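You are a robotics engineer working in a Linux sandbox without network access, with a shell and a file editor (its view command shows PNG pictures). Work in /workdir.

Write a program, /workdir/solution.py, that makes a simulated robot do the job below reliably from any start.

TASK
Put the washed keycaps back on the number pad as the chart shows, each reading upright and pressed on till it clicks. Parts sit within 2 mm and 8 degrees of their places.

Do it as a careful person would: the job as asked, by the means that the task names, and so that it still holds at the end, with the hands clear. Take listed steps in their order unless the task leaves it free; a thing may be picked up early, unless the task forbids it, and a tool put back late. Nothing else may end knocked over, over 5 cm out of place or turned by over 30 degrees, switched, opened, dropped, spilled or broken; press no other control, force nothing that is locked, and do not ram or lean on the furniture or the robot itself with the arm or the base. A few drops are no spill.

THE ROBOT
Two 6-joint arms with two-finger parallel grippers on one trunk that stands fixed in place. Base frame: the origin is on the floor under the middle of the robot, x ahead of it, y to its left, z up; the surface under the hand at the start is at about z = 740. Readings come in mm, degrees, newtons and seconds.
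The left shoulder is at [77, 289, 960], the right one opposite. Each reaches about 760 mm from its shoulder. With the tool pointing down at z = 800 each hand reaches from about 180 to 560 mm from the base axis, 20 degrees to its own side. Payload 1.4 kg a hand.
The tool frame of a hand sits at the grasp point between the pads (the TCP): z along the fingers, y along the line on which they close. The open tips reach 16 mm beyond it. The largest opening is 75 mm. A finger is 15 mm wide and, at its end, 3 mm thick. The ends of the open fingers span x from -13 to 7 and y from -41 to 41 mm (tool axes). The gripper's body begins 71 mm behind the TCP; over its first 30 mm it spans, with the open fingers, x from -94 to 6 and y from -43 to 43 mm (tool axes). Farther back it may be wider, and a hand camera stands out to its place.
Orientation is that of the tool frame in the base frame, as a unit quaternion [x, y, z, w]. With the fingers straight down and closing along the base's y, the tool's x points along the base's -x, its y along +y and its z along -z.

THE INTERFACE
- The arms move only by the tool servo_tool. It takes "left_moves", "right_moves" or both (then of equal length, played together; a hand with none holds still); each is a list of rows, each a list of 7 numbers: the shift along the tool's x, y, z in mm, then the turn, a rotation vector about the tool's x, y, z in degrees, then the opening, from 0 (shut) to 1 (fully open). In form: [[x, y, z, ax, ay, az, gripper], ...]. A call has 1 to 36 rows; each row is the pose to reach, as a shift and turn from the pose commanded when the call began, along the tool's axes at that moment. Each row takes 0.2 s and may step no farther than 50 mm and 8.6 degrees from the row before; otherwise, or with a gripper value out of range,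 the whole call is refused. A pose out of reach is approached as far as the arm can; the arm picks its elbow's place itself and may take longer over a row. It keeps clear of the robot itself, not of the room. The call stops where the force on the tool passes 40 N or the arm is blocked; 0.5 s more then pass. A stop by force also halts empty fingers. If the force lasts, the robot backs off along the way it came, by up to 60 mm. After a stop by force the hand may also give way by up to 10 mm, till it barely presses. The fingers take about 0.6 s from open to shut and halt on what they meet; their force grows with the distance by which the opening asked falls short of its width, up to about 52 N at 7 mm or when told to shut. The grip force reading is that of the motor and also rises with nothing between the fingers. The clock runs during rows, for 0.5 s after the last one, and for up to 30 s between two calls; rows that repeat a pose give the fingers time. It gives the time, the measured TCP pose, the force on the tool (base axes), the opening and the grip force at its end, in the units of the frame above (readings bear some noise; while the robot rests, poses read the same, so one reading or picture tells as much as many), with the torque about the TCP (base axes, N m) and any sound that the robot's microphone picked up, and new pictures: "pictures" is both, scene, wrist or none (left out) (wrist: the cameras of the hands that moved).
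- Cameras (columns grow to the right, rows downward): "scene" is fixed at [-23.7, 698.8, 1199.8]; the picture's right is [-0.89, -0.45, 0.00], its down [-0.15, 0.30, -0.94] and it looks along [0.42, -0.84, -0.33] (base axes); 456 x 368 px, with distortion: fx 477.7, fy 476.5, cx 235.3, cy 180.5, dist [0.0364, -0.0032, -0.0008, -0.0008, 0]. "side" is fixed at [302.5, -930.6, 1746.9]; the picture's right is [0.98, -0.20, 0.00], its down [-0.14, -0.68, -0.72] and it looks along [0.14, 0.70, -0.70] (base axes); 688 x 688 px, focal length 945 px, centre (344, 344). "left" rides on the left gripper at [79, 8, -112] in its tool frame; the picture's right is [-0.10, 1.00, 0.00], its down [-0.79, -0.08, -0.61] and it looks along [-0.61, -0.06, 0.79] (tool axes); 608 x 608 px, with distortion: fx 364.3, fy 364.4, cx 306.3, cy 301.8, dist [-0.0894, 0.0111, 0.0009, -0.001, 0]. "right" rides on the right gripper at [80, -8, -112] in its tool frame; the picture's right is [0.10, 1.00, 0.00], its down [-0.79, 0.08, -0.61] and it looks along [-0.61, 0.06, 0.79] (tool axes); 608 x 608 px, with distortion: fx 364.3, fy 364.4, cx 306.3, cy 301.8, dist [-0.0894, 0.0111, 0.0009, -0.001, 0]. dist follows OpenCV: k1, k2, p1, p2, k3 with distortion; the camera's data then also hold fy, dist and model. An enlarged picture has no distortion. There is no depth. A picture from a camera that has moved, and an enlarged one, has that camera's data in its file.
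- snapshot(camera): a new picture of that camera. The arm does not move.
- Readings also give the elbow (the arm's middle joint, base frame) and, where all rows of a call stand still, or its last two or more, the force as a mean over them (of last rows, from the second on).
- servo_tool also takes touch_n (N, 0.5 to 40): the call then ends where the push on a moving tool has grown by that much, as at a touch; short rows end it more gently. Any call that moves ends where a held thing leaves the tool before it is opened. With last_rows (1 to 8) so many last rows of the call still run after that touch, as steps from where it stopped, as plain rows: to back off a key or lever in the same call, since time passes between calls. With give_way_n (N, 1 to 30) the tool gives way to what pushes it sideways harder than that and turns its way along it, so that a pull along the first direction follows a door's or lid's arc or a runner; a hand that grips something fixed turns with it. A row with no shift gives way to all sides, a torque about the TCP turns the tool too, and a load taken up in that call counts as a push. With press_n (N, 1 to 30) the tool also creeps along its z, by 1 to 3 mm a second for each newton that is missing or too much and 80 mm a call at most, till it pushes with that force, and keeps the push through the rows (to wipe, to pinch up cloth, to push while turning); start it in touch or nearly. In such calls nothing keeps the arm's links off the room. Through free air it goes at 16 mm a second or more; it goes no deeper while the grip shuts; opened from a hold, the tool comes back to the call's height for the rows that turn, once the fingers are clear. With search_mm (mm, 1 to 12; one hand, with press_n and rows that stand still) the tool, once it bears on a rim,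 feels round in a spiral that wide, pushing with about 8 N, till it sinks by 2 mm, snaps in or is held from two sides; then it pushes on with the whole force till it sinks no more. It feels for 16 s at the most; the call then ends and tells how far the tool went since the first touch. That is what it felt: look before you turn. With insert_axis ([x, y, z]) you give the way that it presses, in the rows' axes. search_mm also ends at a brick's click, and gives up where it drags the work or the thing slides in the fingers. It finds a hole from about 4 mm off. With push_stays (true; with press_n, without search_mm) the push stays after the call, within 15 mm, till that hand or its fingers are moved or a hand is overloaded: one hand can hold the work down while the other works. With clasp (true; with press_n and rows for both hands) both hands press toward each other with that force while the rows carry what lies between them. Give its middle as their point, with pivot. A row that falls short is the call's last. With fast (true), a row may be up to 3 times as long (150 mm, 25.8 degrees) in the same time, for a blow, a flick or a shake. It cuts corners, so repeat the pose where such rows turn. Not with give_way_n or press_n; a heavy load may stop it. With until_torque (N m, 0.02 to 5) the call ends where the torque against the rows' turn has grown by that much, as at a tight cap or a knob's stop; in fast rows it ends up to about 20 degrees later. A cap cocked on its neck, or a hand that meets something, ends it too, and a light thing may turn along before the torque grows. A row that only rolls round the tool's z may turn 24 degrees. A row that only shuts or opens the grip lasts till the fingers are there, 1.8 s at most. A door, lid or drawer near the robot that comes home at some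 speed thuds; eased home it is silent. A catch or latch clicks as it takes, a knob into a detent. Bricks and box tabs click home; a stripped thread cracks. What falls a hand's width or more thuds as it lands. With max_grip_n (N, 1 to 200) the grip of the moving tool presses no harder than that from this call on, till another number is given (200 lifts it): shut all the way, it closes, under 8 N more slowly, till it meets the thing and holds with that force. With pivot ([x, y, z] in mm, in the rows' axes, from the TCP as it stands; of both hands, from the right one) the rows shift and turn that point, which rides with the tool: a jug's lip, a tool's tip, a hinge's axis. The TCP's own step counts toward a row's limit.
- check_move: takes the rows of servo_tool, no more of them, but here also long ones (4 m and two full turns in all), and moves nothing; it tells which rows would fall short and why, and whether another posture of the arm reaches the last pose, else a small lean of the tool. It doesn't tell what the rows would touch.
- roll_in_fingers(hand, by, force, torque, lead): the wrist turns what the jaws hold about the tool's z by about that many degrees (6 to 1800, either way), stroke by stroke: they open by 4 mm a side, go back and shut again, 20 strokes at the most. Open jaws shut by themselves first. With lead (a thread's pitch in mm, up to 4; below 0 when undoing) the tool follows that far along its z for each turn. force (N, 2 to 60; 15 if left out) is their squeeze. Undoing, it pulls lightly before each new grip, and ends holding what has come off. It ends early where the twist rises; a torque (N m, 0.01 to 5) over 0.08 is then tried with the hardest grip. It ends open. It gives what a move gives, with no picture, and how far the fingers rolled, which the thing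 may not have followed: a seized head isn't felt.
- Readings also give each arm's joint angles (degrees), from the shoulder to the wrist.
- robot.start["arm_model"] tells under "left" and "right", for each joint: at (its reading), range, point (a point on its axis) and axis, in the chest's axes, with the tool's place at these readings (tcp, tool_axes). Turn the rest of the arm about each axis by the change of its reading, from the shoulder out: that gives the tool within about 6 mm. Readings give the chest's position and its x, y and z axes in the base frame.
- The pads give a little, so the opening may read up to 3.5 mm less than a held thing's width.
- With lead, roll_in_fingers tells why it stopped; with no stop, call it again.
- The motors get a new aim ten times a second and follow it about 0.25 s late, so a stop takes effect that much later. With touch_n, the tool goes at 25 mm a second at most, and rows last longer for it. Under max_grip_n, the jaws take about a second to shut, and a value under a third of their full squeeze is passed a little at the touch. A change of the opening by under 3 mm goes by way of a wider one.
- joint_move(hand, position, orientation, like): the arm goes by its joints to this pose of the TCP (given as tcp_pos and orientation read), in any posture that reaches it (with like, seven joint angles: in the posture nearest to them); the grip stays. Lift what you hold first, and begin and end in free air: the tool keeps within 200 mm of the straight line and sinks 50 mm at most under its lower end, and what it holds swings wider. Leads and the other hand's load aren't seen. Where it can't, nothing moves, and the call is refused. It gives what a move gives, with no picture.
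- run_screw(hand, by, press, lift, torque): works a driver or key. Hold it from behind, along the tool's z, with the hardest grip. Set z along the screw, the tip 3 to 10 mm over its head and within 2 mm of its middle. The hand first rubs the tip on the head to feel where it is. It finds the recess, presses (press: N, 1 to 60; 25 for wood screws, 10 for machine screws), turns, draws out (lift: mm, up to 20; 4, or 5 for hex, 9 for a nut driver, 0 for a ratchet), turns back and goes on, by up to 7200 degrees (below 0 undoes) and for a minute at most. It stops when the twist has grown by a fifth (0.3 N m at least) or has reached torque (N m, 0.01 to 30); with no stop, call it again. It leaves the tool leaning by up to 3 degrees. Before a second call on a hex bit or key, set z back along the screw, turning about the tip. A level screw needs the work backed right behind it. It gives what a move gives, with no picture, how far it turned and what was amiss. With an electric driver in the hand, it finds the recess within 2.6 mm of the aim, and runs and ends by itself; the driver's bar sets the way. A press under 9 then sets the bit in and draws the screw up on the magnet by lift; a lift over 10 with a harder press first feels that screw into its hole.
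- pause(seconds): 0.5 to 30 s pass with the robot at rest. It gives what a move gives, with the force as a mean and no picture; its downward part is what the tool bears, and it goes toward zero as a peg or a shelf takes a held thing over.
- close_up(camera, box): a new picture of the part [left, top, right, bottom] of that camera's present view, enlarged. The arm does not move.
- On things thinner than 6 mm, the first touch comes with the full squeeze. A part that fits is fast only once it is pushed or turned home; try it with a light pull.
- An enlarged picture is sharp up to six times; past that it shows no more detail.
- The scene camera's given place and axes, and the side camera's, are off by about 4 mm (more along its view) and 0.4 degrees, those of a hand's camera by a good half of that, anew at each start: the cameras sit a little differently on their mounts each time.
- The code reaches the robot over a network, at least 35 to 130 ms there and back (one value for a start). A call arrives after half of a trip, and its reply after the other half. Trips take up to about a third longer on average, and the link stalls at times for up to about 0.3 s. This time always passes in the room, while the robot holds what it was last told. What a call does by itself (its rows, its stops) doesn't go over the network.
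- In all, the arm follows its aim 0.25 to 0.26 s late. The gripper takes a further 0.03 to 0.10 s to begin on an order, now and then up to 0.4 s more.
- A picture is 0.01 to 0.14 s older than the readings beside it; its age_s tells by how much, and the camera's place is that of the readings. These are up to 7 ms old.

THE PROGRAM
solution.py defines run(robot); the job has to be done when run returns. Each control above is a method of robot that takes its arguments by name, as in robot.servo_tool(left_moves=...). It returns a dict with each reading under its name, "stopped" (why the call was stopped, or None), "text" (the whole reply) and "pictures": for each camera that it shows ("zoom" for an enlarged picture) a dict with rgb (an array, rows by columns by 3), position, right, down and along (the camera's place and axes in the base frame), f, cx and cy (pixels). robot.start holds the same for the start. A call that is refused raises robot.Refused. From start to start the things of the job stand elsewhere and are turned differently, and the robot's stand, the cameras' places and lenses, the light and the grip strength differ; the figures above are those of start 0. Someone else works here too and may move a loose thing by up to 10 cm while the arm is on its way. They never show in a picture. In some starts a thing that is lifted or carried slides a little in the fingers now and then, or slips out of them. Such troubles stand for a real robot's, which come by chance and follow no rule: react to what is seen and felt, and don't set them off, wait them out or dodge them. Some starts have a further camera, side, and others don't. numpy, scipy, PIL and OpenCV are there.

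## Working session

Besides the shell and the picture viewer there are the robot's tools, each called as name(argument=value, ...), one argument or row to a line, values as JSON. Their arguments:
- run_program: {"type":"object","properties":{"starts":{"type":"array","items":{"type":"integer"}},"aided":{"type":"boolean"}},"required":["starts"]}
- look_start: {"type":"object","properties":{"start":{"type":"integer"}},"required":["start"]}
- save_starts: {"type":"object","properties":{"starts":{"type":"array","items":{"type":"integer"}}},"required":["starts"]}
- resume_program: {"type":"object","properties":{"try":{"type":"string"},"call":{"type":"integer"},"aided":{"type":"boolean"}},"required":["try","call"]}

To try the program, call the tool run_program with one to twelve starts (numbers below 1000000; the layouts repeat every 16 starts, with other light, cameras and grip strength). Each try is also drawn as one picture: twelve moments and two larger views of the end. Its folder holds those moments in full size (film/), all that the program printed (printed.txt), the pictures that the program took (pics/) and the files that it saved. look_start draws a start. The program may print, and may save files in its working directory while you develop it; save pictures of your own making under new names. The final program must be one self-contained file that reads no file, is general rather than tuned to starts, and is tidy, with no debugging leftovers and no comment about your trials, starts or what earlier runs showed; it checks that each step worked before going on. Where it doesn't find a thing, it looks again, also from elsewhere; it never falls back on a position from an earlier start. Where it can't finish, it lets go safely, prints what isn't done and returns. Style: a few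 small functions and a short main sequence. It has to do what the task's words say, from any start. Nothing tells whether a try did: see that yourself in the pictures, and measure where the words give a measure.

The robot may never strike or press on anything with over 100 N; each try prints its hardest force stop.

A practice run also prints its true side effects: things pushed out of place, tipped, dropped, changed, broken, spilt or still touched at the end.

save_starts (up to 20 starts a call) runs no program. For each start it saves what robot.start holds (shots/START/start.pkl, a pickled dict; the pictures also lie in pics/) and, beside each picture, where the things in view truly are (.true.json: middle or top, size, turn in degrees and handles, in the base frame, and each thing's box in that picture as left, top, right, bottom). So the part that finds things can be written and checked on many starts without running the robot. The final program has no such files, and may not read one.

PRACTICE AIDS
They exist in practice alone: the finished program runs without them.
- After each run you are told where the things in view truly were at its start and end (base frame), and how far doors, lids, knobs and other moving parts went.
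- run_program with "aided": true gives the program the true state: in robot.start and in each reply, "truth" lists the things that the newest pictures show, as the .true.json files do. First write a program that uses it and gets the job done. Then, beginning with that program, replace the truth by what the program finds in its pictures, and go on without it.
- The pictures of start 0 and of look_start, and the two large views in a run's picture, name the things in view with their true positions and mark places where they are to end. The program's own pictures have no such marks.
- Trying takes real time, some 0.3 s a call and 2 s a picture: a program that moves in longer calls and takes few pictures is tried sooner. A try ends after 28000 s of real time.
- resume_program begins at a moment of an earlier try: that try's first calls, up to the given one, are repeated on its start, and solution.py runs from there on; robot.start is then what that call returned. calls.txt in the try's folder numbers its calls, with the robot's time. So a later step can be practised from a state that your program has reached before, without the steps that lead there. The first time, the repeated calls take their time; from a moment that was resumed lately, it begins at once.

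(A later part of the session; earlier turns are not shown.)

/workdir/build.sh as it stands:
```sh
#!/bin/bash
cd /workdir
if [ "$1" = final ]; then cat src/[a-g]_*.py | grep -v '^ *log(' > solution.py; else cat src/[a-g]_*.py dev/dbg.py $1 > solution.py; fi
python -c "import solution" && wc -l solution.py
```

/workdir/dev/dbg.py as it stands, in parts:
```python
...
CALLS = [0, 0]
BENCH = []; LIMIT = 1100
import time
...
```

```bash
cd /workdir && sed -i 's/LIMIT = 1100/LIMIT = 1500/' dev/dbg.py && ./build.sh && rm -rf src_015 && cp -r src src_015 && cat dev/sum.py && df -h /workdir | tail -1 && ls
```

```text
1178 solution.py
import sys,glob,re
from collections import Counter
def episodes(path):
    eps=[]
    for l in open(path):
        if 'HANDLE' in l: eps.append([l])
        elif eps: eps[-1].append(l)
    return eps
def outcome(e):
    t=''.join(e); o=[]
    for k in ('PICK: cap changed','PICK: blocked','TRAVEL FAILED','NO PAD','SLID','BLOCKED','NOT SEATED','UNSEATED','pop','thud','left the tool','SET DOWN','force'):
        if k in t: o.append(k)
    if re.search(r'\] SEATED',t): o.append('SEATED')
    m=re.search(r'width (\S+)',t)
    if m and float(m.group(1))<6: o.append('EMPTY')
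    return o
if __name__=='__main__':
    for run in sorted(glob.glob(f'/workdir/runs/{sys.argv[1]}*')):
        print('==',run); eps=episodes(run+'/log.txt'); n=0
        for e in eps[:int(sys.argv[2]) if len(sys.argv)>2 else 999]:
            o=outcome(e)
            if o!=['SEATED']: print(e[0].split(', array([')[0].strip()[:90], (re.findall(r'array\((\[.*?\])',e[0]) or [''])[0], o, len(e))
            else: n+=1
        print('  plain',n,'last',eps[-1][-1].strip()[:60] if eps else '')
/dev/vda        252G   17G   65G  21% /
build.sh
dev
pics
runs
shots
solution.py
src
src_011
src_012
src_013
src_014
src_015
start0
v
```

run_program(
  starts=[47,46,49,50,51,52,56,57,59,60,61,63],
)

```text
start 47: the program ran to its end; ended at 964 s after 648 calls; force stops 0; side effects: none; picture: runs/015_start47/film.png
truly, at the start (base frame, mm): seven keycap middle [616.0, 124.0, 753.0], turned 88.0 degrees; eight keycap middle [455.0, -160.0, 753.0], turned -10.0 degrees; nine keycap middle [470.0, 204.0, 753.0], turned -179.0 degrees; minus keycap middle [439.0, 153.0, 753.0], turned -22.0 degrees; four keycap middle [356.0, -272.0, 753.0], turned 170.0 degrees; five keycap middle [496.0, -154.0, 753.0], turned 159.0 degrees; six keycap middle [436.0, 62.0, 753.0], turned 27.0 degrees; plus keycap middle [383.0, 18.0, 753.0], turned -160.0 degrees; one keycap middle [638.0, -11.0, 751.0], turned 69.0 degrees; two keycap middle [555.0, 152.0, 753.0], turned -88.0 degrees; three keycap middle [382.0, -230.0, 753.0], turned 23.0 degrees; enter keycap middle [571.0, 207.0, 753.0], turned -8.0 degrees; zero keycap middle [554.0, -173.0, 753.0], turned -131.0 degrees; percent keycap middle [349.0, 129.0, 753.0], turned 84.0 degrees; point keycap middle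 [395.0, -82.0, 753.0], turned 45.0 degrees; green work board middle [454.0, -50.0, 746.0], turned -90.0 degrees
truly, at the end (base frame, mm): seven keycap middle [504.0, -21.0, 772.0], turned -90.0 degrees; eight keycap middle [504.0, -40.0, 772.0], turned -87.0 degrees; nine keycap middle [504.0, -59.0, 772.0], turned -90.0 degrees; minus keycap middle [504.0, -78.0, 772.0], turned -89.0 degrees; four keycap middle [485.0, -21.0, 772.0], turned -90.0 degrees; five keycap middle [485.0, -40.0, 772.0], turned -91.0 degrees; six keycap middle [485.0, -59.0, 772.0], turned -89.0 degrees; plus keycap middle [485.0, -78.0, 772.0], turned -92.0 degrees; one keycap middle [466.0, -21.0, 772.0], turned -89.0 degrees; two keycap middle [466.0, -40.0, 772.0], turned -88.0 degrees; three keycap middle [466.0, -59.0, 772.0], turned -87.0 degrees; enter keycap middle [456.0, -78.0, 772.0], turned -91.0 degrees; zero keycap middle [447.0, -21.0, 772.0], turned -91.0 degrees; percent keycap middle [447.0, -40.0, 772.0], turned -89.0 degrees; point keycap middle [447.0, -59.0, 772.0], turned -89.0 degrees
All keycaps are pressed on.

start 46: the program ran to its end; ended at 967 s after 652 calls; force stops 0; side effects: none; picture: runs/015_start46/film.png
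truly, at the start (base frame, mm): seven keycap middle [276.0, 18.0, 753.0], turned -103.0 degrees; eight keycap middle [243.0, -60.0, 753.0], turned -97.0 degrees; nine keycap middle [597.0, -9.0, 748.0], turned -163.0 degrees; minus keycap middle [594.0, 66.0, 749.0], turned 61.0 degrees; four keycap middle [230.0, -200.0, 753.0], turned -10.0 degrees; five keycap middle [492.0, 31.0, 753.0], turned -138.0 degrees; six keycap middle [545.0, -22.0, 753.0], turned 157.0 degrees; plus keycap middle [551.0, -162.0, 753.0], turned 160.0 degrees; one keycap middle [430.0, -261.0, 753.0], turned -171.0 degrees; two keycap middle [317.0, 131.0, 753.0], turned -165.0 degrees; three keycap middle [509.0, -19.0, 753.0], turned 7.0 degrees; enter keycap middle [585.0, 159.0, 753.0], turned 50.0 degrees; zero keycap middle [579.0, -229.0, 753.0], turned 129.0 degrees; percent keycap middle [288.0, -247.0, 753.0], turned 80.0 degrees; point keycap middle [384.0, 52.0, 753.0], turned 6.0 degrees; number pad middle [429.0, -50.0, 759.0], turned -90.0 degrees
truly, at the end (base frame, mm): seven keycap middle [454.0, -21.0, 772.0], turned -90.0 degrees; eight keycap middle [454.0, -40.0, 772.0], turned -90.0 degrees; nine keycap middle [454.0, -59.0, 772.0], turned -89.0 degrees; minus keycap middle [454.0, -78.0, 772.0], turned -90.0 degrees; four keycap middle [435.0, -21.0, 772.0], turned -90.0 degrees; five keycap middle [435.0, -40.0, 772.0], turned -87.0 degrees; six keycap middle [435.0, -59.0, 772.0], turned -92.0 degrees; plus keycap middle [435.0, -78.0, 772.0], turned -91.0 degrees; one keycap middle [416.0, -21.0, 772.0], turned -90.0 degrees; two keycap middle [416.0, -40.0, 772.0], turned -87.0 degrees; three keycap middle [416.0, -59.0, 772.0], turned -89.0 degrees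; enter keycap middle [406.0, -78.0, 772.0], turned -87.0 degrees; zero keycap middle [396.0, -21.0, 772.0], turned -89.0 degrees; percent keycap middle [397.0, -40.0, 772.0], turned -89.0 degrees; point keycap middle [397.0, -59.0, 772.0], turned -89.0 degrees; green work board middle [404.0, -50.0, 746.0], turned -90.0 degrees
All keycaps are pressed on.

start 49: the program ran to its end; ended at 868 s after 605 calls; force stops 0; side effects: none; picture: runs/015_start49/film.png
truly, at the start (base frame, mm): seven keycap middle [334.0, 149.0, 753.0], turned -90.0 degrees; eight keycap middle [316.0, 274.0, 753.0], turned 159.0 degrees; nine keycap middle [499.0, 293.0, 753.0], turned 52.0 degrees; minus keycap middle [480.0, 329.0, 753.0], turned 2.0 degrees; four keycap middle [577.0, 54.0, 753.0], turned 86.0 degrees; five keycap middle [335.0, -106.0, 753.0], turned 122.0 degrees; six keycap middle [574.0, -151.0, 753.0], turned 55.0 degrees; plus keycap middle [510.0, 217.0, 753.0], turned -103.0 degrees; one keycap middle [585.0, 153.0, 753.0], turned 164.0 degrees; two keycap middle [611.0, 89.0, 753.0], turned 30.0 degrees; three keycap middle [415.0, -88.0, 753.0], turned 7.0 degrees; enter keycap middle [327.0, 106.0, 753.0], turned -101.0 degrees; zero keycap middle [529.0, -124.0, 753.0], turned -10.0 degrees; percent keycap middle [395.0, 32.0, 753.0], turned -29.0 degrees; point keycap middle [324.0, 45.0, 753.0], turned -65.0 degrees; green work board middle [454.0, 100.0, 746.0], turned -90.0 degrees
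truly, at the end (base frame, mm): seven keycap middle [504.0, 129.0, 772.0], turned -90.0 degrees; eight keycap middle [504.0, 110.0, 772.0], turned -89.0 degrees; nine keycap middle [504.0, 91.0, 772.0], turned -89.0 degrees; minus keycap middle [504.0, 72.0, 772.0], turned -89.0 degrees; four keycap middle [485.0, 129.0, 772.0], turned -90.0 degrees; five keycap middle [485.0, 110.0, 772.0], turned -92.0 degrees; six keycap middle [485.0, 91.0, 772.0], turned -91.0 degrees; plus keycap middle [485.0, 72.0, 772.0], turned -89.0 degrees; one keycap middle [466.0, 129.0, 772.0], turned -91.0 degrees; two keycap middle [466.0, 110.0, 772.0], turned -89.0 degrees; three keycap middle [466.0, 91.0, 772.0], turned -88.0 degrees; enter keycap middle [456.0, 72.0, 772.0], turned -90.0 degrees; zero keycap middle [447.0, 129.0, 772.0], turned -87.0 degrees; percent keycap middle [447.0, 110.0, 772.0], turned -88.0 degrees; point keycap middle [447.0, 91.0, 772.0], turned -89.0 degrees; green work board middle [454.0, 100.0, 746.0], turned -90.0 degrees
All keycaps are pressed on.

start 50: the program ran to its end; ended at 759 s after 569 calls; force stops 0; side effects: none; picture: runs/015_start50/film.png
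truly, at the start (base frame, mm): seven keycap middle [307.0, -134.0, 753.0], turned 145.0 degrees; eight keycap middle [264.0, -58.0, 753.0], turned -155.0 degrees; nine keycap middle [394.0, -79.0, 753.0], turned -168.0 degrees; minus keycap middle [258.0, 38.0, 753.0], turned 99.0 degrees; four keycap middle [461.0, 141.0, 753.0], turned -105.0 degrees; five keycap middle [296.0, 133.0, 753.0], turned 161.0 degrees; six keycap middle [547.0, 147.0, 753.0], turned 42.0 degrees; plus keycap middle [236.0, 86.0, 753.0], turned 151.0 degrees; one keycap middle [551.0, 92.0, 753.0], turned -132.0 degrees; two keycap middle [458.0, 306.0, 753.0], turned 96.0 degrees; three keycap middle [340.0, 27.0, 753.0], turned -113.0 degrees; enter keycap middle [308.0, -47.0, 753.0], turned -159.0 degrees; zero keycap middle [356.0, 255.0, 753.0], turned 147.0 degrees; percent keycap middle [569.0, -16.0, 753.0], turned 140.0 degrees; point keycap middle [499.0, 141.0, 753.0], turned 35.0 degrees; green work board middle [404.0, 50.0, 746.0], turned -90.0 degrees
truly, at the end (base frame, mm): seven keycap middle [453.0, 79.0, 772.0], turned -92.0 degrees; eight keycap middle [453.0, 60.0, 772.0], turned -90.0 degrees; nine keycap middle [454.0, 41.0, 772.0], turned -90.0 degrees; minus keycap middle [454.0, 22.0, 772.0], turned -89.0 degrees; four keycap middle [434.0, 79.0, 772.0], turned -90.0 degrees; five keycap middle [434.0, 60.0, 772.0], turned -91.0 degrees; six keycap middle [434.0, 41.0, 772.0], turned -88.0 degrees; plus keycap middle [435.0, 21.0, 772.0], turned -87.0 degrees; one keycap middle [415.0, 78.0, 772.0], turned -90.0 degrees; two keycap middle [415.0, 59.0, 772.0], turned -88.0 degrees; three keycap middle [415.0, 40.0, 772.0], turned -88.0 degrees; enter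 keycap middle [406.0, 21.0, 772.0], turned -90.0 degrees; zero keycap middle [396.0, 78.0, 772.0], turned -89.0 degrees; percent keycap middle [396.0, 59.0, 772.0], turned -91.0 degrees; point keycap middle [396.0, 40.0, 772.0], turned -90.0 degrees
All keycaps are pressed on.

start 51: the program ran to its end; ended at 825 s after 570 calls; force stops 0; side effects: none; picture: runs/015_start51/film.png
truly, at the start (base frame, mm): seven keycap middle [343.0, -215.0, 753.0], turned -166.0 degrees; eight keycap middle [251.0, 76.0, 753.0], turned -30.0 degrees; nine keycap middle [292.0, 136.0, 753.0], turned -70.0 degrees; minus keycap middle [609.0, 66.0, 745.0], turned 179.0 degrees; four keycap middle [511.0, -73.0, 753.0], turned 168.0 degrees; five keycap middle [299.0, 172.0, 753.0], turned -17.0 degrees; six keycap middle [260.0, -43.0, 753.0], turned 33.0 degrees; plus keycap middle [345.0, -26.0, 753.0], turned -172.0 degrees; one keycap middle [273.0, -180.0, 753.0], turned 58.0 degrees; two keycap middle [442.0, 70.0, 753.0], turned -3.0 degrees; three keycap middle [549.0, -120.0, 753.0], turned -47.0 degrees; enter keycap middle [346.0, 162.0, 753.0], turned -65.0 degrees; zero keycap middle [412.0, -198.0, 753.0], turned 0.0 degrees; percent keycap middle [426.0, -156.0, 753.0], turned -85.0 degrees; point keycap middle [601.0, -82.0, 745.0], turned -57.0 degrees; number pad middle [429.0, 0.0, 759.0], turned -90.0 degrees
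truly, at the end (base frame, mm): seven keycap middle [454.0, 29.0, 772.0], turned -89.0 degrees; eight keycap middle [454.0, 10.0, 772.0], turned -89.0 degrees; nine keycap middle [454.0, -9.0, 772.0], turned -90.0 degrees; minus keycap middle [454.0, -28.0, 772.0], turned -88.0 degrees; four keycap middle [435.0, 29.0, 772.0], turned -91.0 degrees; five keycap middle [435.0, 10.0, 772.0], turned -89.0 degrees; six keycap middle [435.0, -9.0, 772.0], turned -90.0 degrees; plus keycap middle [435.0, -28.0, 772.0], turned -89.0 degrees; one keycap middle [416.0, 29.0, 772.0], turned -90.0 degrees; two keycap middle [416.0, 10.0, 772.0], turned -91.0 degrees; three keycap middle [416.0, -9.0, 772.0], turned -89.0 degrees; enter keycap middle [406.0, -28.0, 772.0], turned -88.0 degrees; zero keycap middle [397.0, 29.0, 772.0], turned -90.0 degrees; percent keycap middle [397.0, 10.0, 772.0], turned -88.0 degrees; point keycap middle [397.0, -9.0, 772.0], turned -89.0 degrees
All keycaps are pressed on.

start 52: the program ran to its end; ended at 1001 s after 666 calls; force stops 0; side effects: none; picture: runs/015_start52/film.png
truly, at the start (base frame, mm): seven keycap middle [594.0, -10.0, 753.0], turned 121.0 degrees; eight keycap middle [526.0, 208.0, 753.0], turned -25.0 degrees; nine keycap middle [340.0, -64.0, 753.0], turned -170.0 degrees; minus keycap middle [580.0, 152.0, 753.0], turned -153.0 degrees; four keycap middle [337.0, -237.0, 753.0], turned -43.0 degrees; five keycap middle [475.0, -272.0, 753.0], turned 127.0 degrees; six keycap middle [482.0, 112.0, 753.0], turned 1.0 degrees; plus keycap middle [385.0, -128.0, 753.0], turned 82.0 degrees; one keycap middle [389.0, -252.0, 753.0], turned 6.0 degrees; two keycap middle [337.0,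 142.0, 753.0], turned 131.0 degrees; three keycap middle [430.0, -153.0, 753.0], turned -35.0 degrees; enter keycap middle [659.0, 65.0, 745.0], turned -180.0 degrees; zero keycap middle [390.0, 55.0, 753.0], turned 134.0 degrees; percent keycap middle [531.0, 146.0, 753.0], turned 5.0 degrees; point keycap middle [612.0, -265.0, 753.0], turned -70.0 degrees; number pad middle [479.0, -50.0, 759.0], turned -90.0 degrees
truly, at the end (base frame, mm): seven keycap middle [504.0, -21.0, 772.0], turned -88.0 degrees; eight keycap middle [504.0, -40.0, 772.0], turned -90.0 degrees; nine keycap middle [504.0, -59.0, 772.0], turned -90.0 degrees; minus keycap middle [504.0, -78.0, 772.0], turned -89.0 degrees; four keycap middle [485.0, -21.0, 772.0], turned -90.0 degrees; five keycap middle [485.0, -40.0, 772.0], turned -90.0 degrees; six keycap middle [485.0, -59.0, 772.0], turned -89.0 degrees; plus keycap middle [485.0, -78.0, 772.0], turned -92.0 degrees; one keycap middle [466.0, -21.0, 772.0], turned -90.0 degrees; two keycap middle [466.0, -40.0, 772.0], turned -90.0 degrees; three keycap middle [466.0, -59.0, 772.0], turned -88.0 degrees; enter keycap middle [456.0, -78.0, 772.0], turned -90.0 degrees; zero keycap middle [447.0, -21.0, 772.0], turned -91.0 degrees; percent keycap middle [447.0, -40.0, 772.0], turned -90.0 degrees; point keycap middle [447.0, -59.0, 772.0], turned -90.0 degrees
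All keycaps are pressed on.

start 56: the program ran to its end; ended at 1118 s after 762 calls; force stops 0; side effects: none; picture: runs/015_start56/film.png
truly, at the start (base frame, mm): seven keycap middle [596.0, 129.0, 753.0], turned 135.0 degrees; eight keycap middle [571.0, 208.0, 753.0], turned 117.0 degrees; nine keycap middle [354.0, 40.0, 753.0], turned -92.0 degrees; minus keycap middle [550.0, 52.0, 753.0], turned 168.0 degrees; four keycap middle [262.0, -68.0, 753.0], turned -104.0 degrees; five keycap middle [523.0, 131.0, 753.0], turned 124.0 degrees; six keycap middle [447.0, 192.0, 753.0], turned 48.0 degrees; plus keycap middle [427.0, 123.0, 753.0], turned 79.0 degrees; one keycap middle [390.0, 12.0, 753.0], turned 56.0 degrees; two keycap middle [604.0, -160.0, 750.0], turned -114.0 degrees; three keycap middle [383.0, 69.0, 753.0], turned 27.0 degrees; enter keycap middle [490.0, 169.0, 753.0], turned -133.0 degrees; zero keycap middle [414.0, -50.0, 753.0], turned 65.0 degrees; percent keycap middle [498.0, -174.0, 753.0], turned 153.0 degrees; point keycap middle [510.0, -248.0, 752.0], turned -179.0 degrees; number pad middle [515.0, -21.0, 759.0], turned -135.0 degrees
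truly, at the end (base frame, mm): seven keycap middle [554.0, -18.0, 772.0], turned -135.0 degrees; eight keycap middle [540.0, -31.0, 772.0], turned -135.0 degrees; nine keycap middle [527.0, -45.0, 772.0], turned -135.0 degrees; minus keycap middle [513.0, -58.0, 772.0], turned -135.0 degrees; four keycap middle [540.0, -4.0, 772.0], turned -137.0 degrees; five keycap middle [527.0, -18.0, 772.0], turned -135.0 degrees; six keycap middle [513.0, -31.0, 772.0], turned -137.0 degrees; plus keycap middle [500.0, -45.0, 772.0], turned -136.0 degrees; one keycap middle [527.0, 9.0, 772.0], turned -135.0 degrees; two keycap middle [513.0, -4.0, 772.0], turned -136.0 degrees; three keycap middle [500.0, -18.0, 772.0], turned -135.0 degrees; enter keycap middle [480.0, -24.0, 772.0], turned -136.0 degrees; zero keycap middle [513.0, 23.0, 772.0], turned -135.0 degrees; percent keycap middle [500.0, 9.0, 772.0], turned -136.0 degrees; point keycap middle [486.0, -4.0, 772.0], turned -135.0 degrees
All keycaps are pressed on.

start 57: the program ran to its end; ended at 1753 s after 1164 calls; force stops 0; side effects: none; picture: runs/015_start57/film.png
truly, at the start (base frame, mm): seven keycap middle [287.0, -167.0, 753.0], turned -104.0 degrees; eight keycap middle [447.0, 191.0, 753.0], turned -41.0 degrees; nine keycap middle [340.0, -257.0, 753.0], turned 136.0 degrees; minus keycap middle [605.0, 163.0, 753.0], turned -140.0 degrees; four keycap middle [596.0, -112.0, 753.0], turned 86.0 degrees; five keycap middle [578.0, -306.0, 753.0], turned 100.0 degrees; six keycap middle [378.0, 81.0, 753.0], turned -62.0 degrees; plus keycap middle [611.0, -233.0, 753.0], turned 135.0 degrees; one keycap middle [325.0, -41.0, 753.0], turned -124.0 degrees; two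 keycap middle [454.0, -194.0, 753.0], turned 22.0 degrees; three keycap middle [392.0, -105.0, 753.0], turned -76.0 degrees; enter keycap middle [617.0, 91.0, 753.0], turned 89.0 degrees; zero keycap middle [406.0, -149.0, 753.0], turned -105.0 degrees; percent keycap middle [283.0, -207.0, 753.0], turned -25.0 degrees; point keycap middle [484.0, 161.0, 753.0], turned 75.0 degrees; green work board middle [454.0, -50.0, 746.0], turned -90.0 degrees
truly, at the end (base frame, mm): seven keycap middle [504.0, -21.0, 772.0], turned -90.0 degrees; eight keycap middle [504.0, -40.0, 772.0], turned -89.0 degrees; nine keycap middle [504.0, -59.0, 772.0], turned -90.0 degrees; minus keycap middle [504.0, -78.0, 772.0], turned -89.0 degrees; four keycap middle [485.0, -21.0, 772.0], turned -91.0 degrees; five keycap middle [485.0, -40.0, 772.0], turned -90.0 degrees; six keycap middle [485.0, -59.0, 772.0], turned -92.0 degrees; plus keycap middle [485.0, -78.0, 772.0], turned -90.0 degrees; one keycap middle [466.0, -21.0, 772.0], turned -92.0 degrees; two keycap middle [466.0, -40.0, 772.0], turned -90.0 degrees; three keycap middle [466.0, -59.0, 772.0], turned -88.0 degrees; enter keycap middle [456.0, -78.0, 772.0], turned -90.0 degrees; zero keycap middle [446.0, -21.0, 772.0], turned -90.0 degrees; percent keycap middle [447.0, -40.0, 772.0], turned -90.0 degrees; point keycap middle [447.0, -59.0, 772.0], turned -90.0 degrees
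All keycaps are pressed on.

start 59: the program ran to its end; ended at 904 s after 634 calls; force stops 0; side effects: none; picture: runs/015_start59/film.png
truly, at the start (base frame, mm): seven keycap middle [545.0, -131.0, 745.0], turned 12.0 degrees; eight keycap middle [239.0, -1.0, 753.0], turned -156.0 degrees; nine keycap middle [282.0, 142.0, 753.0], turned 175.0 degrees; minus keycap middle [455.0, -216.0, 753.0], turned -69.0 degrees; four keycap middle [415.0, -346.0, 753.0], turned 74.0 degrees; five keycap middle [333.0, -360.0, 753.0], turned -19.0 degrees; six keycap middle [361.0, -176.0, 753.0], turned -151.0 degrees; plus keycap middle [397.0, 3.0, 753.0], turned -20.0 degrees; one keycap middle [298.0, -97.0, 753.0], turned 11.0 degrees; two keycap middle [431.0, 129.0, 753.0], turned -28.0 degrees; three keycap middle [458.0, -133.0, 753.0], turned 132.0 degrees; enter keycap middle [242.0, -148.0, 753.0], turned 12.0 degrees; zero keycap middle [262.0, -75.0, 753.0], turned -22.0 degrees; percent keycap middle [306.0, -62.0, 753.0], turned 100.0 degrees; point keycap middle [537.0, 69.0, 751.0], turned -33.0 degrees; number pad middle [379.0, -100.0, 759.0], turned -90.0 degrees
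truly, at the end (base frame, mm): seven keycap middle [404.0, -71.0, 772.0], turned -90.0 degrees; eight keycap middle [404.0, -91.0, 772.0], turned -90.0 degrees; nine keycap middle [404.0, -110.0, 772.0], turned -88.0 degrees; minus keycap middle [404.0, -129.0, 772.0], turned -90.0 degrees; four keycap middle [385.0, -71.0, 772.0], turned -91.0 degrees; five keycap middle [385.0, -91.0, 772.0], turned -89.0 degrees; six keycap middle [385.0, -110.0, 772.0], turned -91.0 degrees; plus keycap middle [385.0, -129.0, 772.0], turned -90.0 degrees; one keycap middle [366.0, -72.0, 772.0], turned -91.0 degrees; two keycap middle [366.0, -91.0, 772.0], turned -90.0 degrees; three keycap middle [366.0, -110.0, 772.0], turned -92.0 degrees; enter keycap middle [356.0, -129.0, 772.0], turned -87.0 degrees; zero keycap middle [347.0, -72.0, 772.0], turned -90.0 degrees; percent keycap middle [347.0, -91.0, 772.0], turned -90.0 degrees; point keycap middle [347.0, -110.0, 772.0], turned -90.0 degrees; green work board middle [354.0, -100.0, 746.0], turned -90.0 degrees
All keycaps are pressed on.

start 60: the program ran to its end; ended at 959 s after 676 calls; force stops 0; side effects: none; picture: runs/015_start60/film.png
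truly, at the start (base frame, mm): seven keycap middle [364.0, 81.0, 753.0], turned 27.0 degrees; eight keycap middle [624.0, -28.0, 753.0], turned -20.0 degrees; nine keycap middle [409.0, 212.0, 753.0], turned -112.0 degrees; minus keycap middle [646.0, 89.0, 745.0], turned -80.0 degrees; four keycap middle [313.0, 151.0, 753.0], turned 59.0 degrees; five keycap middle [520.0, -204.0, 753.0], turned -158.0 degrees; six keycap middle [570.0, -19.0, 753.0], turned 5.0 degrees; plus keycap middle [637.0, 140.0, 751.0], turned -115.0 degrees; one keycap middle [408.0, -149.0, 753.0], turned -57.0 degrees; two keycap middle [404.0, 92.0, 753.0], turned -72.0 degrees; three keycap middle [342.0, -55.0, 753.0], turned 103.0 degrees; enter keycap middle [590.0, 49.0, 753.0], turned 166.0 degrees; zero keycap middle [412.0, 131.0, 753.0], turned -127.0 degrees; percent keycap middle [412.0, -103.0, 753.0], turned 66.0 degrees; point keycap middle [304.0, -22.0, 753.0], turned -165.0 degrees; green work board middle [454.0, 50.0, 746.0], turned -90.0 degrees
truly, at the end (base frame, mm): seven keycap middle [504.0, 79.0, 772.0], turned -90.0 degrees; eight keycap middle [504.0, 60.0, 772.0], turned -90.0 degrees; nine keycap middle [504.0, 41.0, 772.0], turned -87.0 degrees; minus keycap middle [504.0, 22.0, 772.0], turned -89.0 degrees; four keycap middle [485.0, 79.0, 772.0], turned -88.0 degrees; five keycap middle [485.0, 60.0, 772.0], turned -91.0 degrees; six keycap middle [485.0, 41.0, 772.0], turned -90.0 degrees; plus keycap middle [485.0, 22.0, 772.0], turned -89.0 degrees; one keycap middle [466.0, 79.0, 772.0], turned -90.0 degrees; two keycap middle [466.0, 60.0, 772.0], turned -90.0 degrees; three keycap middle [466.0, 41.0, 772.0], turned -91.0 degrees; enter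 keycap middle [456.0, 22.0, 772.0], turned -88.0 degrees; zero keycap middle [447.0, 79.0, 772.0], turned -90.0 degrees; percent keycap middle [447.0, 60.0, 772.0], turned -92.0 degrees; point keycap middle [447.0, 41.0, 772.0], turned -90.0 degrees
All keycaps are pressed on.

start 61: the program ran to its end; ended at 991 s after 701 calls; force stops 0; side effects: none; picture: runs/015_start61/film.png
truly, at the start (base frame, mm): seven keycap middle [631.0, 84.0, 753.0], turned -90.0 degrees; eight keycap middle [281.0, 67.0, 753.0], turned 6.0 degrees; nine keycap middle [376.0, 101.0, 753.0], turned 11.0 degrees; minus keycap middle [366.0, 272.0, 753.0], turned -83.0 degrees; four keycap middle [313.0, -163.0, 753.0], turned -16.0 degrees; five keycap middle [514.0, -207.0, 753.0], turned 116.0 degrees; six keycap middle [341.0, -203.0, 753.0], turned 75.0 degrees; plus keycap middle [350.0, -142.0, 753.0], turned 102.0 degrees; one keycap middle [548.0, -166.0, 753.0], turned -89.0 degrees; two keycap middle [534.0, 240.0, 753.0], turned 95.0 degrees; three keycap middle [625.0, 23.0, 753.0], turned -7.0 degrees; enter keycap middle [341.0, 169.0, 753.0], turned -111.0 degrees; zero keycap middle [290.0, 150.0, 753.0], turned 9.0 degrees; percent keycap middle [487.0, 243.0, 753.0], turned 33.0 degrees; point keycap middle [644.0, 174.0, 745.0], turned 167.0 degrees; green work board middle [454.0, 50.0, 746.0], turned -90.0 degrees
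truly, at the end (base frame, mm): seven keycap middle [504.0, 79.0, 772.0], turned -90.0 degrees; eight keycap middle [504.0, 60.0, 772.0], turned -90.0 degrees; nine keycap middle [504.0, 40.0, 772.0], turned -90.0 degrees; minus keycap middle [504.0, 21.0, 772.0], turned -89.0 degrees; four keycap middle [485.0, 79.0, 772.0], turned -90.0 degrees; five keycap middle [485.0, 59.0, 772.0], turned -91.0 degrees; six keycap middle [485.0, 40.0, 772.0], turned -90.0 degrees; plus keycap middle [485.0, 21.0, 772.0], turned -87.0 degrees; one keycap middle [466.0, 79.0, 772.0], turned -90.0 degrees; two keycap middle [466.0, 59.0, 772.0], turned -89.0 degrees; three keycap middle [466.0, 40.0, 772.0], turned -89.0 degrees; enter keycap middle [456.0, 21.0, 772.0], turned -88.0 degrees; zero keycap middle [447.0, 79.0, 772.0], turned -91.0 degrees; percent keycap middle [447.0, 59.0, 772.0], turned -90.0 degrees; point keycap middle [447.0, 40.0, 772.0], turned -88.0 degrees
All keycaps are pressed on.

start 63: the program ran to its end; ended at 1331 s after 777 calls; force stops 0; side effects: none; picture: runs/015_start63/film.png
truly, at the start (base frame, mm): seven keycap middle [616.0, 124.0, 753.0], turned 88.0 degrees; eight keycap middle [455.0, -160.0, 753.0], turned -10.0 degrees; nine keycap middle [470.0, 204.0, 753.0], turned -179.0 degrees; minus keycap middle [439.0, 153.0, 753.0], turned -22.0 degrees; four keycap middle [356.0, -272.0, 753.0], turned 170.0 degrees; five keycap middle [496.0, -154.0, 753.0], turned 159.0 degrees; six keycap middle [436.0, 62.0, 753.0], turned 27.0 degrees; plus keycap middle [383.0, 18.0, 753.0], turned -160.0 degrees; one keycap middle [638.0, -11.0, 751.0], turned 69.0 degrees; two keycap middle [555.0, 152.0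, 753.0], turned -88.0 degrees; three keycap middle [382.0, -230.0, 753.0], turned 23.0 degrees; enter keycap middle [571.0, 207.0, 753.0], turned -8.0 degrees; zero keycap middle [554.0, -173.0, 753.0], turned -131.0 degrees; percent keycap middle [349.0, 129.0, 753.0], turned 84.0 degrees; point keycap middle [395.0, -82.0, 753.0], turned 45.0 degrees; green work board middle [454.0, -50.0, 746.0], turned -90.0 degrees
truly, at the end (base frame, mm): seven keycap middle [504.0, -22.0, 772.0], turned -90.0 degrees; eight keycap middle [504.0, -41.0, 772.0], turned -88.0 degrees; nine keycap middle [504.0, -60.0, 772.0], turned -89.0 degrees; minus keycap middle [504.0, -79.0, 772.0], turned -89.0 degrees; four keycap middle [485.0, -22.0, 772.0], turned -90.0 degrees; five keycap middle [485.0, -41.0, 772.0], turned -91.0 degrees; six keycap middle [485.0, -60.0, 772.0], turned -90.0 degrees; plus keycap middle [485.0, -79.0, 772.0], turned -92.0 degrees; one keycap middle [466.0, -22.0, 772.0], turned -90.0 degrees; two keycap middle [466.0, -41.0, 772.0], turned -91.0 degrees; three keycap middle [466.0, -60.0, 772.0], turned -89.0 degrees; enter keycap middle [457.0, -79.0, 772.0], turned -90.0 degrees; zero keycap middle [447.0, -22.0, 772.0], turned -90.0 degrees; percent keycap middle [447.0, -41.0, 772.0], turned -89.0 degrees; point keycap middle [447.0, -60.0, 772.0], turned -90.0 degrees
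All keycaps are pressed on.
```

```bash
cd /workdir && python dev/sum.py 015
```

```text
== /workdir/runs/015_start46
[40/74] HANDLE - [587.52  61.6  750.91] 31 shift ('left' [28., 30.,  0.] ['SET DOWN'] 17
[48/96] HANDLE None [591.37 -12.03 749.83] 99 shift ('right' [28., 35.,  0.] ['SET DOWN'] 18
[57/120] HANDLE = [579.4  155.56 750.57] 23 shift ('left' [28., 25.,  0.] ['SET DOWN'] 17
[66/142] HANDLE None [301.73 -69.8  755.94] 99 shift ('left' [28., 45.,  0.] ['SET DOWN'] 13
[128/309] HANDLE 5 [485.3   29.41 754.27] 0 direct ('left' [28., 15.,  0.] ['SLID', 'SET DOWN'] 19
[159/392] HANDLE + [ 541.35 -164.66  753.5 ] 0 direct ('right' [28., 10.,  0.] ['SLID', 'SET DOWN'] 16
  plain 15 last [258/651] SEATED =
== /workdir/runs/015_start47
[39/71] HANDLE None [635.61 -16.04 752.78] 42 shift ('left' [28., 45.,  0.] ['PICK: cap changed'] 8
[44/81] HANDLE None [635.97 -15.81 752.71] 42 shift ('left' [28., 50.,  0.] ['SET DOWN'] 15
[51/100] HANDLE 7 [615.4  118.65 754.22] 0 shift ('left' [29., 35.,  3.] ['SET DOWN'] 17
[101/237] HANDLE 4 [ 346.91 -274.56  753.68] 0 direct ('right' [28., 10.,  0.] ['SLID', 'SET DOWN'] 23
[191/474] HANDLE 0 [ 547.6  -176.26  753.85] 0 direct ('right' [28., 10.,  0.] ['SLID', 'SET DOWN'] 19
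[214/531] HANDLE % [348.31 128.42 753.63] 0 shift ('left' [28., 10.,  0.] ['SET DOWN'] 15
  plain 15 last [258/647] SEATED =
== /workdir/runs/015_start49
[80/182] HANDLE 4 [573.27  55.49 752.85] 0 shift ('left' [28., 30.,  0.] ['SET DOWN'] 13
[111/264] HANDLE 6 [ 571.29 -151.52  752.  ] 0 shift ('right' [28., 25.,  0.] ['SET DOWN'] 13
[137/337] HANDLE 1 [580.78 154.49 752.89] 0 shift ('left' [28., 25.,  0.] ['SET DOWN'] 13
[153/380] HANDLE 2 [606.88  90.78 753.08] 0 shift ('left' [28., 40.,  0.] ['SET DOWN'] 15
[180/455] HANDLE 0 [ 526.06 -122.28  753.18] 0 shift ('right' [28., 15.,  0.] ['SET DOWN'] 15
[187/474] HANDLE 0 [ 369.71 -166.7   752.14] 1 direct ('left' [28., 20.,  0.] ['pop', 'SEATED'] 39
  plain 14 last [232/604] SEATED =
== /workdir/runs/015_start50
[72/159] HANDLE - [253.79  41.84 753.64] 0 shift ('left' [28., 10.,  0.] ['SET DOWN'] 15
[183/449] HANDLE % [563.88 -19.06 753.71] 0 shift ('right' [28., 35.,  0.] ['SET DOWN'] 18
  plain 15 last [229/568] SEATED =
== /workdir/runs/015_start51
[68/149] HANDLE - [609.9   90.3  745.03] 0 shift ('left' [28., 35.,  1.] ['SET DOWN'] 17
[129/314] HANDLE 1 [ 284.41 -169.15  753.62] 0 shift ('right' [28., 15.,  0.] ['TRAVEL FAILED', 'left the tool', 'SET DOWN'] 15
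[204/511] HANDLE = [342.43 174.95 753.  ] 0 direct ('left' [28., 10.,  0.] ['pop', 'SEATED'] 49
  plain 14 last [219/569] SEATED 3
== /workdir/runs/015_start52
[36/64] HANDLE 7 [597.86 -19.41 753.55] 0 shift ('right' [28., 35.,  0.] ['SET DOWN'] 15
[80/181] HANDLE - [587.42 143.09 752.66] 0 shift ('left' [28., 25.,  0.] ['SET DOWN'] 18
[89/204] HANDLE - [390.44 188.54 750.6 ] 1 direct ('right' [28., 30.,  0.] ['SET DOWN'] 44
[177/431] HANDLE 2 [343.99 136.62 753.07] 0 shift ('left' [28., 10.,  0.] ['SET DOWN'] 14
[244/609] HANDLE = [664.59  54.23 745.33] 0 shift ('left' [47., 50.,  1.] ['SET DOWN'] 14
[251/628] HANDLE = [370.44 165.57 750.9 ] 1 direct ('right' [47., 20.,  0.] ['PICK: cap changed'] 6
  plain 15 last [265/665] SEATED =
== /workdir/runs/015_start56
[36/65] HANDLE None [ 603.19 -180.14  750.03] 45 shift ('right' [28., 25.,  0.] ['SET DOWN'] 17
[44/85] HANDLE . [ 506.5  -264.44  752.55] 39 shift ('right' [28., 20.,  0.] ['SET DOWN'] 15
[51/103] HANDLE 7 [606.44 108.92 753.35] 0 shift ('left' [29., 35.,  2.] ['SET DOWN'] 15
[70/154] HANDLE 8 [582.33 191.23 752.8 ] 0 shift ('left' [28., 20.,  0.] ['SET DOWN'] 15
[104/243] HANDLE - [557.78  34.13 752.46] 0 shift ('left' [28., 30.,  0.] ['SET DOWN'] 15
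[134/323] HANDLE 5 [533.   112.9  753.23] 0 shift ('left' [28., 25.,  0.] ['SET DOWN'] 17
[153/375] HANDLE 6 [459.37 176.77 752.93] 0 shift ('left' [28., 10.,  0.] ['SET DOWN'] 15
[170/422] HANDLE + [437.18 108.41 753.01] 0 shift ('left' [28., 10.,  0.] ['SET DOWN'] 15
[189/473] HANDLE 1 [396.21  -0.78 753.63] 0 shift ('left' [28., 10.,  0.] ['TRAVEL FAILED', 'left the tool', 'SET DOWN'] 17
[229/579] HANDLE 0 [417.95 -63.61 753.39] 0 shift ('right' [28., 10.,  0.] ['SET DOWN'] 15
[277/702] HANDLE = [502.03 152.67 752.51] 0 direct ('left' [28., 25.,  0.] ['SLID', 'SET DOWN'] 27
  plain 15 last [300/761] SEATED =
== /workdir/runs/015_start57
[200/428] HANDLE - [591.93 173.92 754.12] 1 direct ('left' [28., 30.,  0.] ['SLID', 'SET DOWN'] 28
[227/495] HANDLE 4 [ 585.79 -102.3   754.36] 0 shift ('right' [28., 25.,  0.] ['SET DOWN'] 13
[329/768] HANDLE = [604.28 101.08 754.7 ] 0 shift ('left' [28., 35.,  0.] ['SET DOWN'] 13
  plain 15 last [505/1163] SEATED %
== /workdir/runs/015_start59
[38/69] HANDLE . [542.52  80.91 752.32] 32 shift ('left' [28., 20.,  0.] ['SET DOWN'] 13
[44/85] HANDLE 7 [ 555.54 -118.37  744.99] 0 shift ('right' [28., 20.,  0.] ['SET DOWN'] 15
[73/163] HANDLE 9 [280.61 152.02 752.95] 1 direct ('left' [28., 20.,  0.] ['SLID', 'SET DOWN'] 17
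[118/280] HANDLE 5 [ 346.61 -351.96  753.93] 0 direct ('right' [28., 10.,  0.] ['SLID', 'SET DOWN'] 17
[179/442] HANDLE 3 [ 467.76 -122.32  754.07] 0 direct ('right' [28., 10.,  0.] ['SLID', 'SET DOWN'] 20
[189/467] HANDLE 3 [270.8   -3.98 756.96] 0 direct ('right' [28., 10.,  0.] ['SLID', 'SET DOWN'] 20
  plain 15 last [251/633] SEATED =
== /workdir/runs/015_start60
[38/67] HANDLE + [632.92 132.46 751.03] 32 shift ('left' [28., 40.,  0.] ['TRAVEL FAILED', 'left the tool', 'SET DOWN'] 19
[46/88] HANDLE 7 [356.82  76.79 753.5 ] 0 direct ('left' [28., 10.,  0.] ['PICK: cap changed'] 5
[59/120] HANDLE 8 [616.57 -34.31 753.74] 0 shift ('right' [28., 45.,  0.] ['SET DOWN'] 18
[79/172] HANDLE 9 [404.56 208.27 753.06] 0 direct ('left' [28., 20.,  0.] ['SLID', 'SET DOWN'] 15
[97/220] HANDLE - [639.87  81.14 746.28] 1 shift ('left' [28., 40.,  0.] ['SET DOWN'] 15
[145/344] HANDLE 6 [563.01 -24.7  753.41] 0 shift ('right' [28., 30.,  0.] ['SET DOWN'] 17
[196/479] HANDLE 3 [334.87 -56.94 753.94] 0 shift ('right' [28., 10.,  0.] ['SET DOWN'] 15
[249/621] HANDLE = [584.45  42.76 753.11] 0 shift ('left' [47., 35.,  0.] ['SET DOWN'] 17
  plain 15 last [270/675] SEATED =
== /workdir/runs/015_start61
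[44/80] HANDLE 7 [622.19  79.2  753.44] 0 shift ('left' [28., 35.,  0.] ['SET DOWN'] 15
[61/126] HANDLE 8 [271.77  65.15 753.91] 0 direct ('right' [28., 30.,  0.] ['SLID', 'SET DOWN'] 17
[129/304] HANDLE 6 [ 326.48 -208.83  751.54] 0 shift ('right' [28., 10.,  0.] ['SET DOWN'] 14
[148/353] HANDLE + [ 340.46 -144.4   753.75] 0 shift ('right' [28., 10.,  0.] ['SET DOWN'] 16
[193/471] HANDLE 3 [615.78  19.04 753.63] 0 shift ('left' [28., 40.,  0.] ['SET DOWN'] 15
[226/555] HANDLE % [478.46 239.74 753.45] 0 direct ('left' [28., 10.,  0.] ['SLID', 'SET DOWN'] 17
[234/575] HANDLE % [324.21  74.8  754.65] 0 direct ('left' [28., 10.,  0.] ['pop', 'SEATED'] 47
[248/628] HANDLE . [635.61 169.82 745.16] 0 shift ('left' [28., 35.,  0.] ['SET DOWN'] 15
  plain 14 last [275/700] SEATED =
== /workdir/runs/015_start63
[41/75] HANDLE None [635.41 -17.04 752.65] 42 shift ('left' [28., 45.,  0.] ['PICK: cap changed'] 12
[50/95] HANDLE 1 [635.23 -15.19 751.65] 41 shift ('left' [28., 45.,  0.] ['PICK: cap changed'] 13
[60/118] HANDLE None [634.28 -14.42 752.72] 42 shift ('left' [28., 45.,  0.] ['PICK: cap changed'] 13
[70/141] HANDLE None [635.54 -16.7  752.68] 41 shift ('left' [28., 45.,  0.] ['PICK: cap changed'] 13
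[80/164] HANDLE None [634.04 -14.2  752.76] 42 shift ('left' [28., 50.,  0.] ['PICK: cap changed'] 7
[84/173] HANDLE 1 [634.59 -15.57 751.53] 42 shift ('left' [28., 45.,  0.] ['PICK: cap changed'] 13
[94/196] HANDLE 7 [613.73 119.59 753.88] 0 shift ('left' [29., 35.,  2.] ['SET DOWN'] 17
[199/471] HANDLE 2 [552.31 149.57 751.49] 0 direct ('left' [28., 25.,  0.] ['SLID', 'SET DOWN'] 19
[237/575] HANDLE % [347.07 127.23 754.09] 0 shift ('left' [28., 10.,  0.] ['TRAVEL FAILED', 'left the tool', 'SET DOWN'] 19
[274/676] HANDLE None [635.67 -17.05 752.35] 41 shift ('left' [29., 50., 12.] ['PICK: cap changed'] 5
[277/682] HANDLE 1 [635.6  -15.55 751.67] 33 shift ('left' [28., 50.,  0.] ['PICK: cap changed'] 7
[281/691] HANDLE 1 [635.35 -16.17 751.48] 33 shift ('left' [28., 45.,  0.] ['SET DOWN'] 17
[289/713] HANDLE 1 [336.97  76.8  752.38] 1 direct ('right' [28., 15.,  0.] ['SLID', 'SET DOWN'] 15
  plain 15 last [314/776] SEATED 1
```

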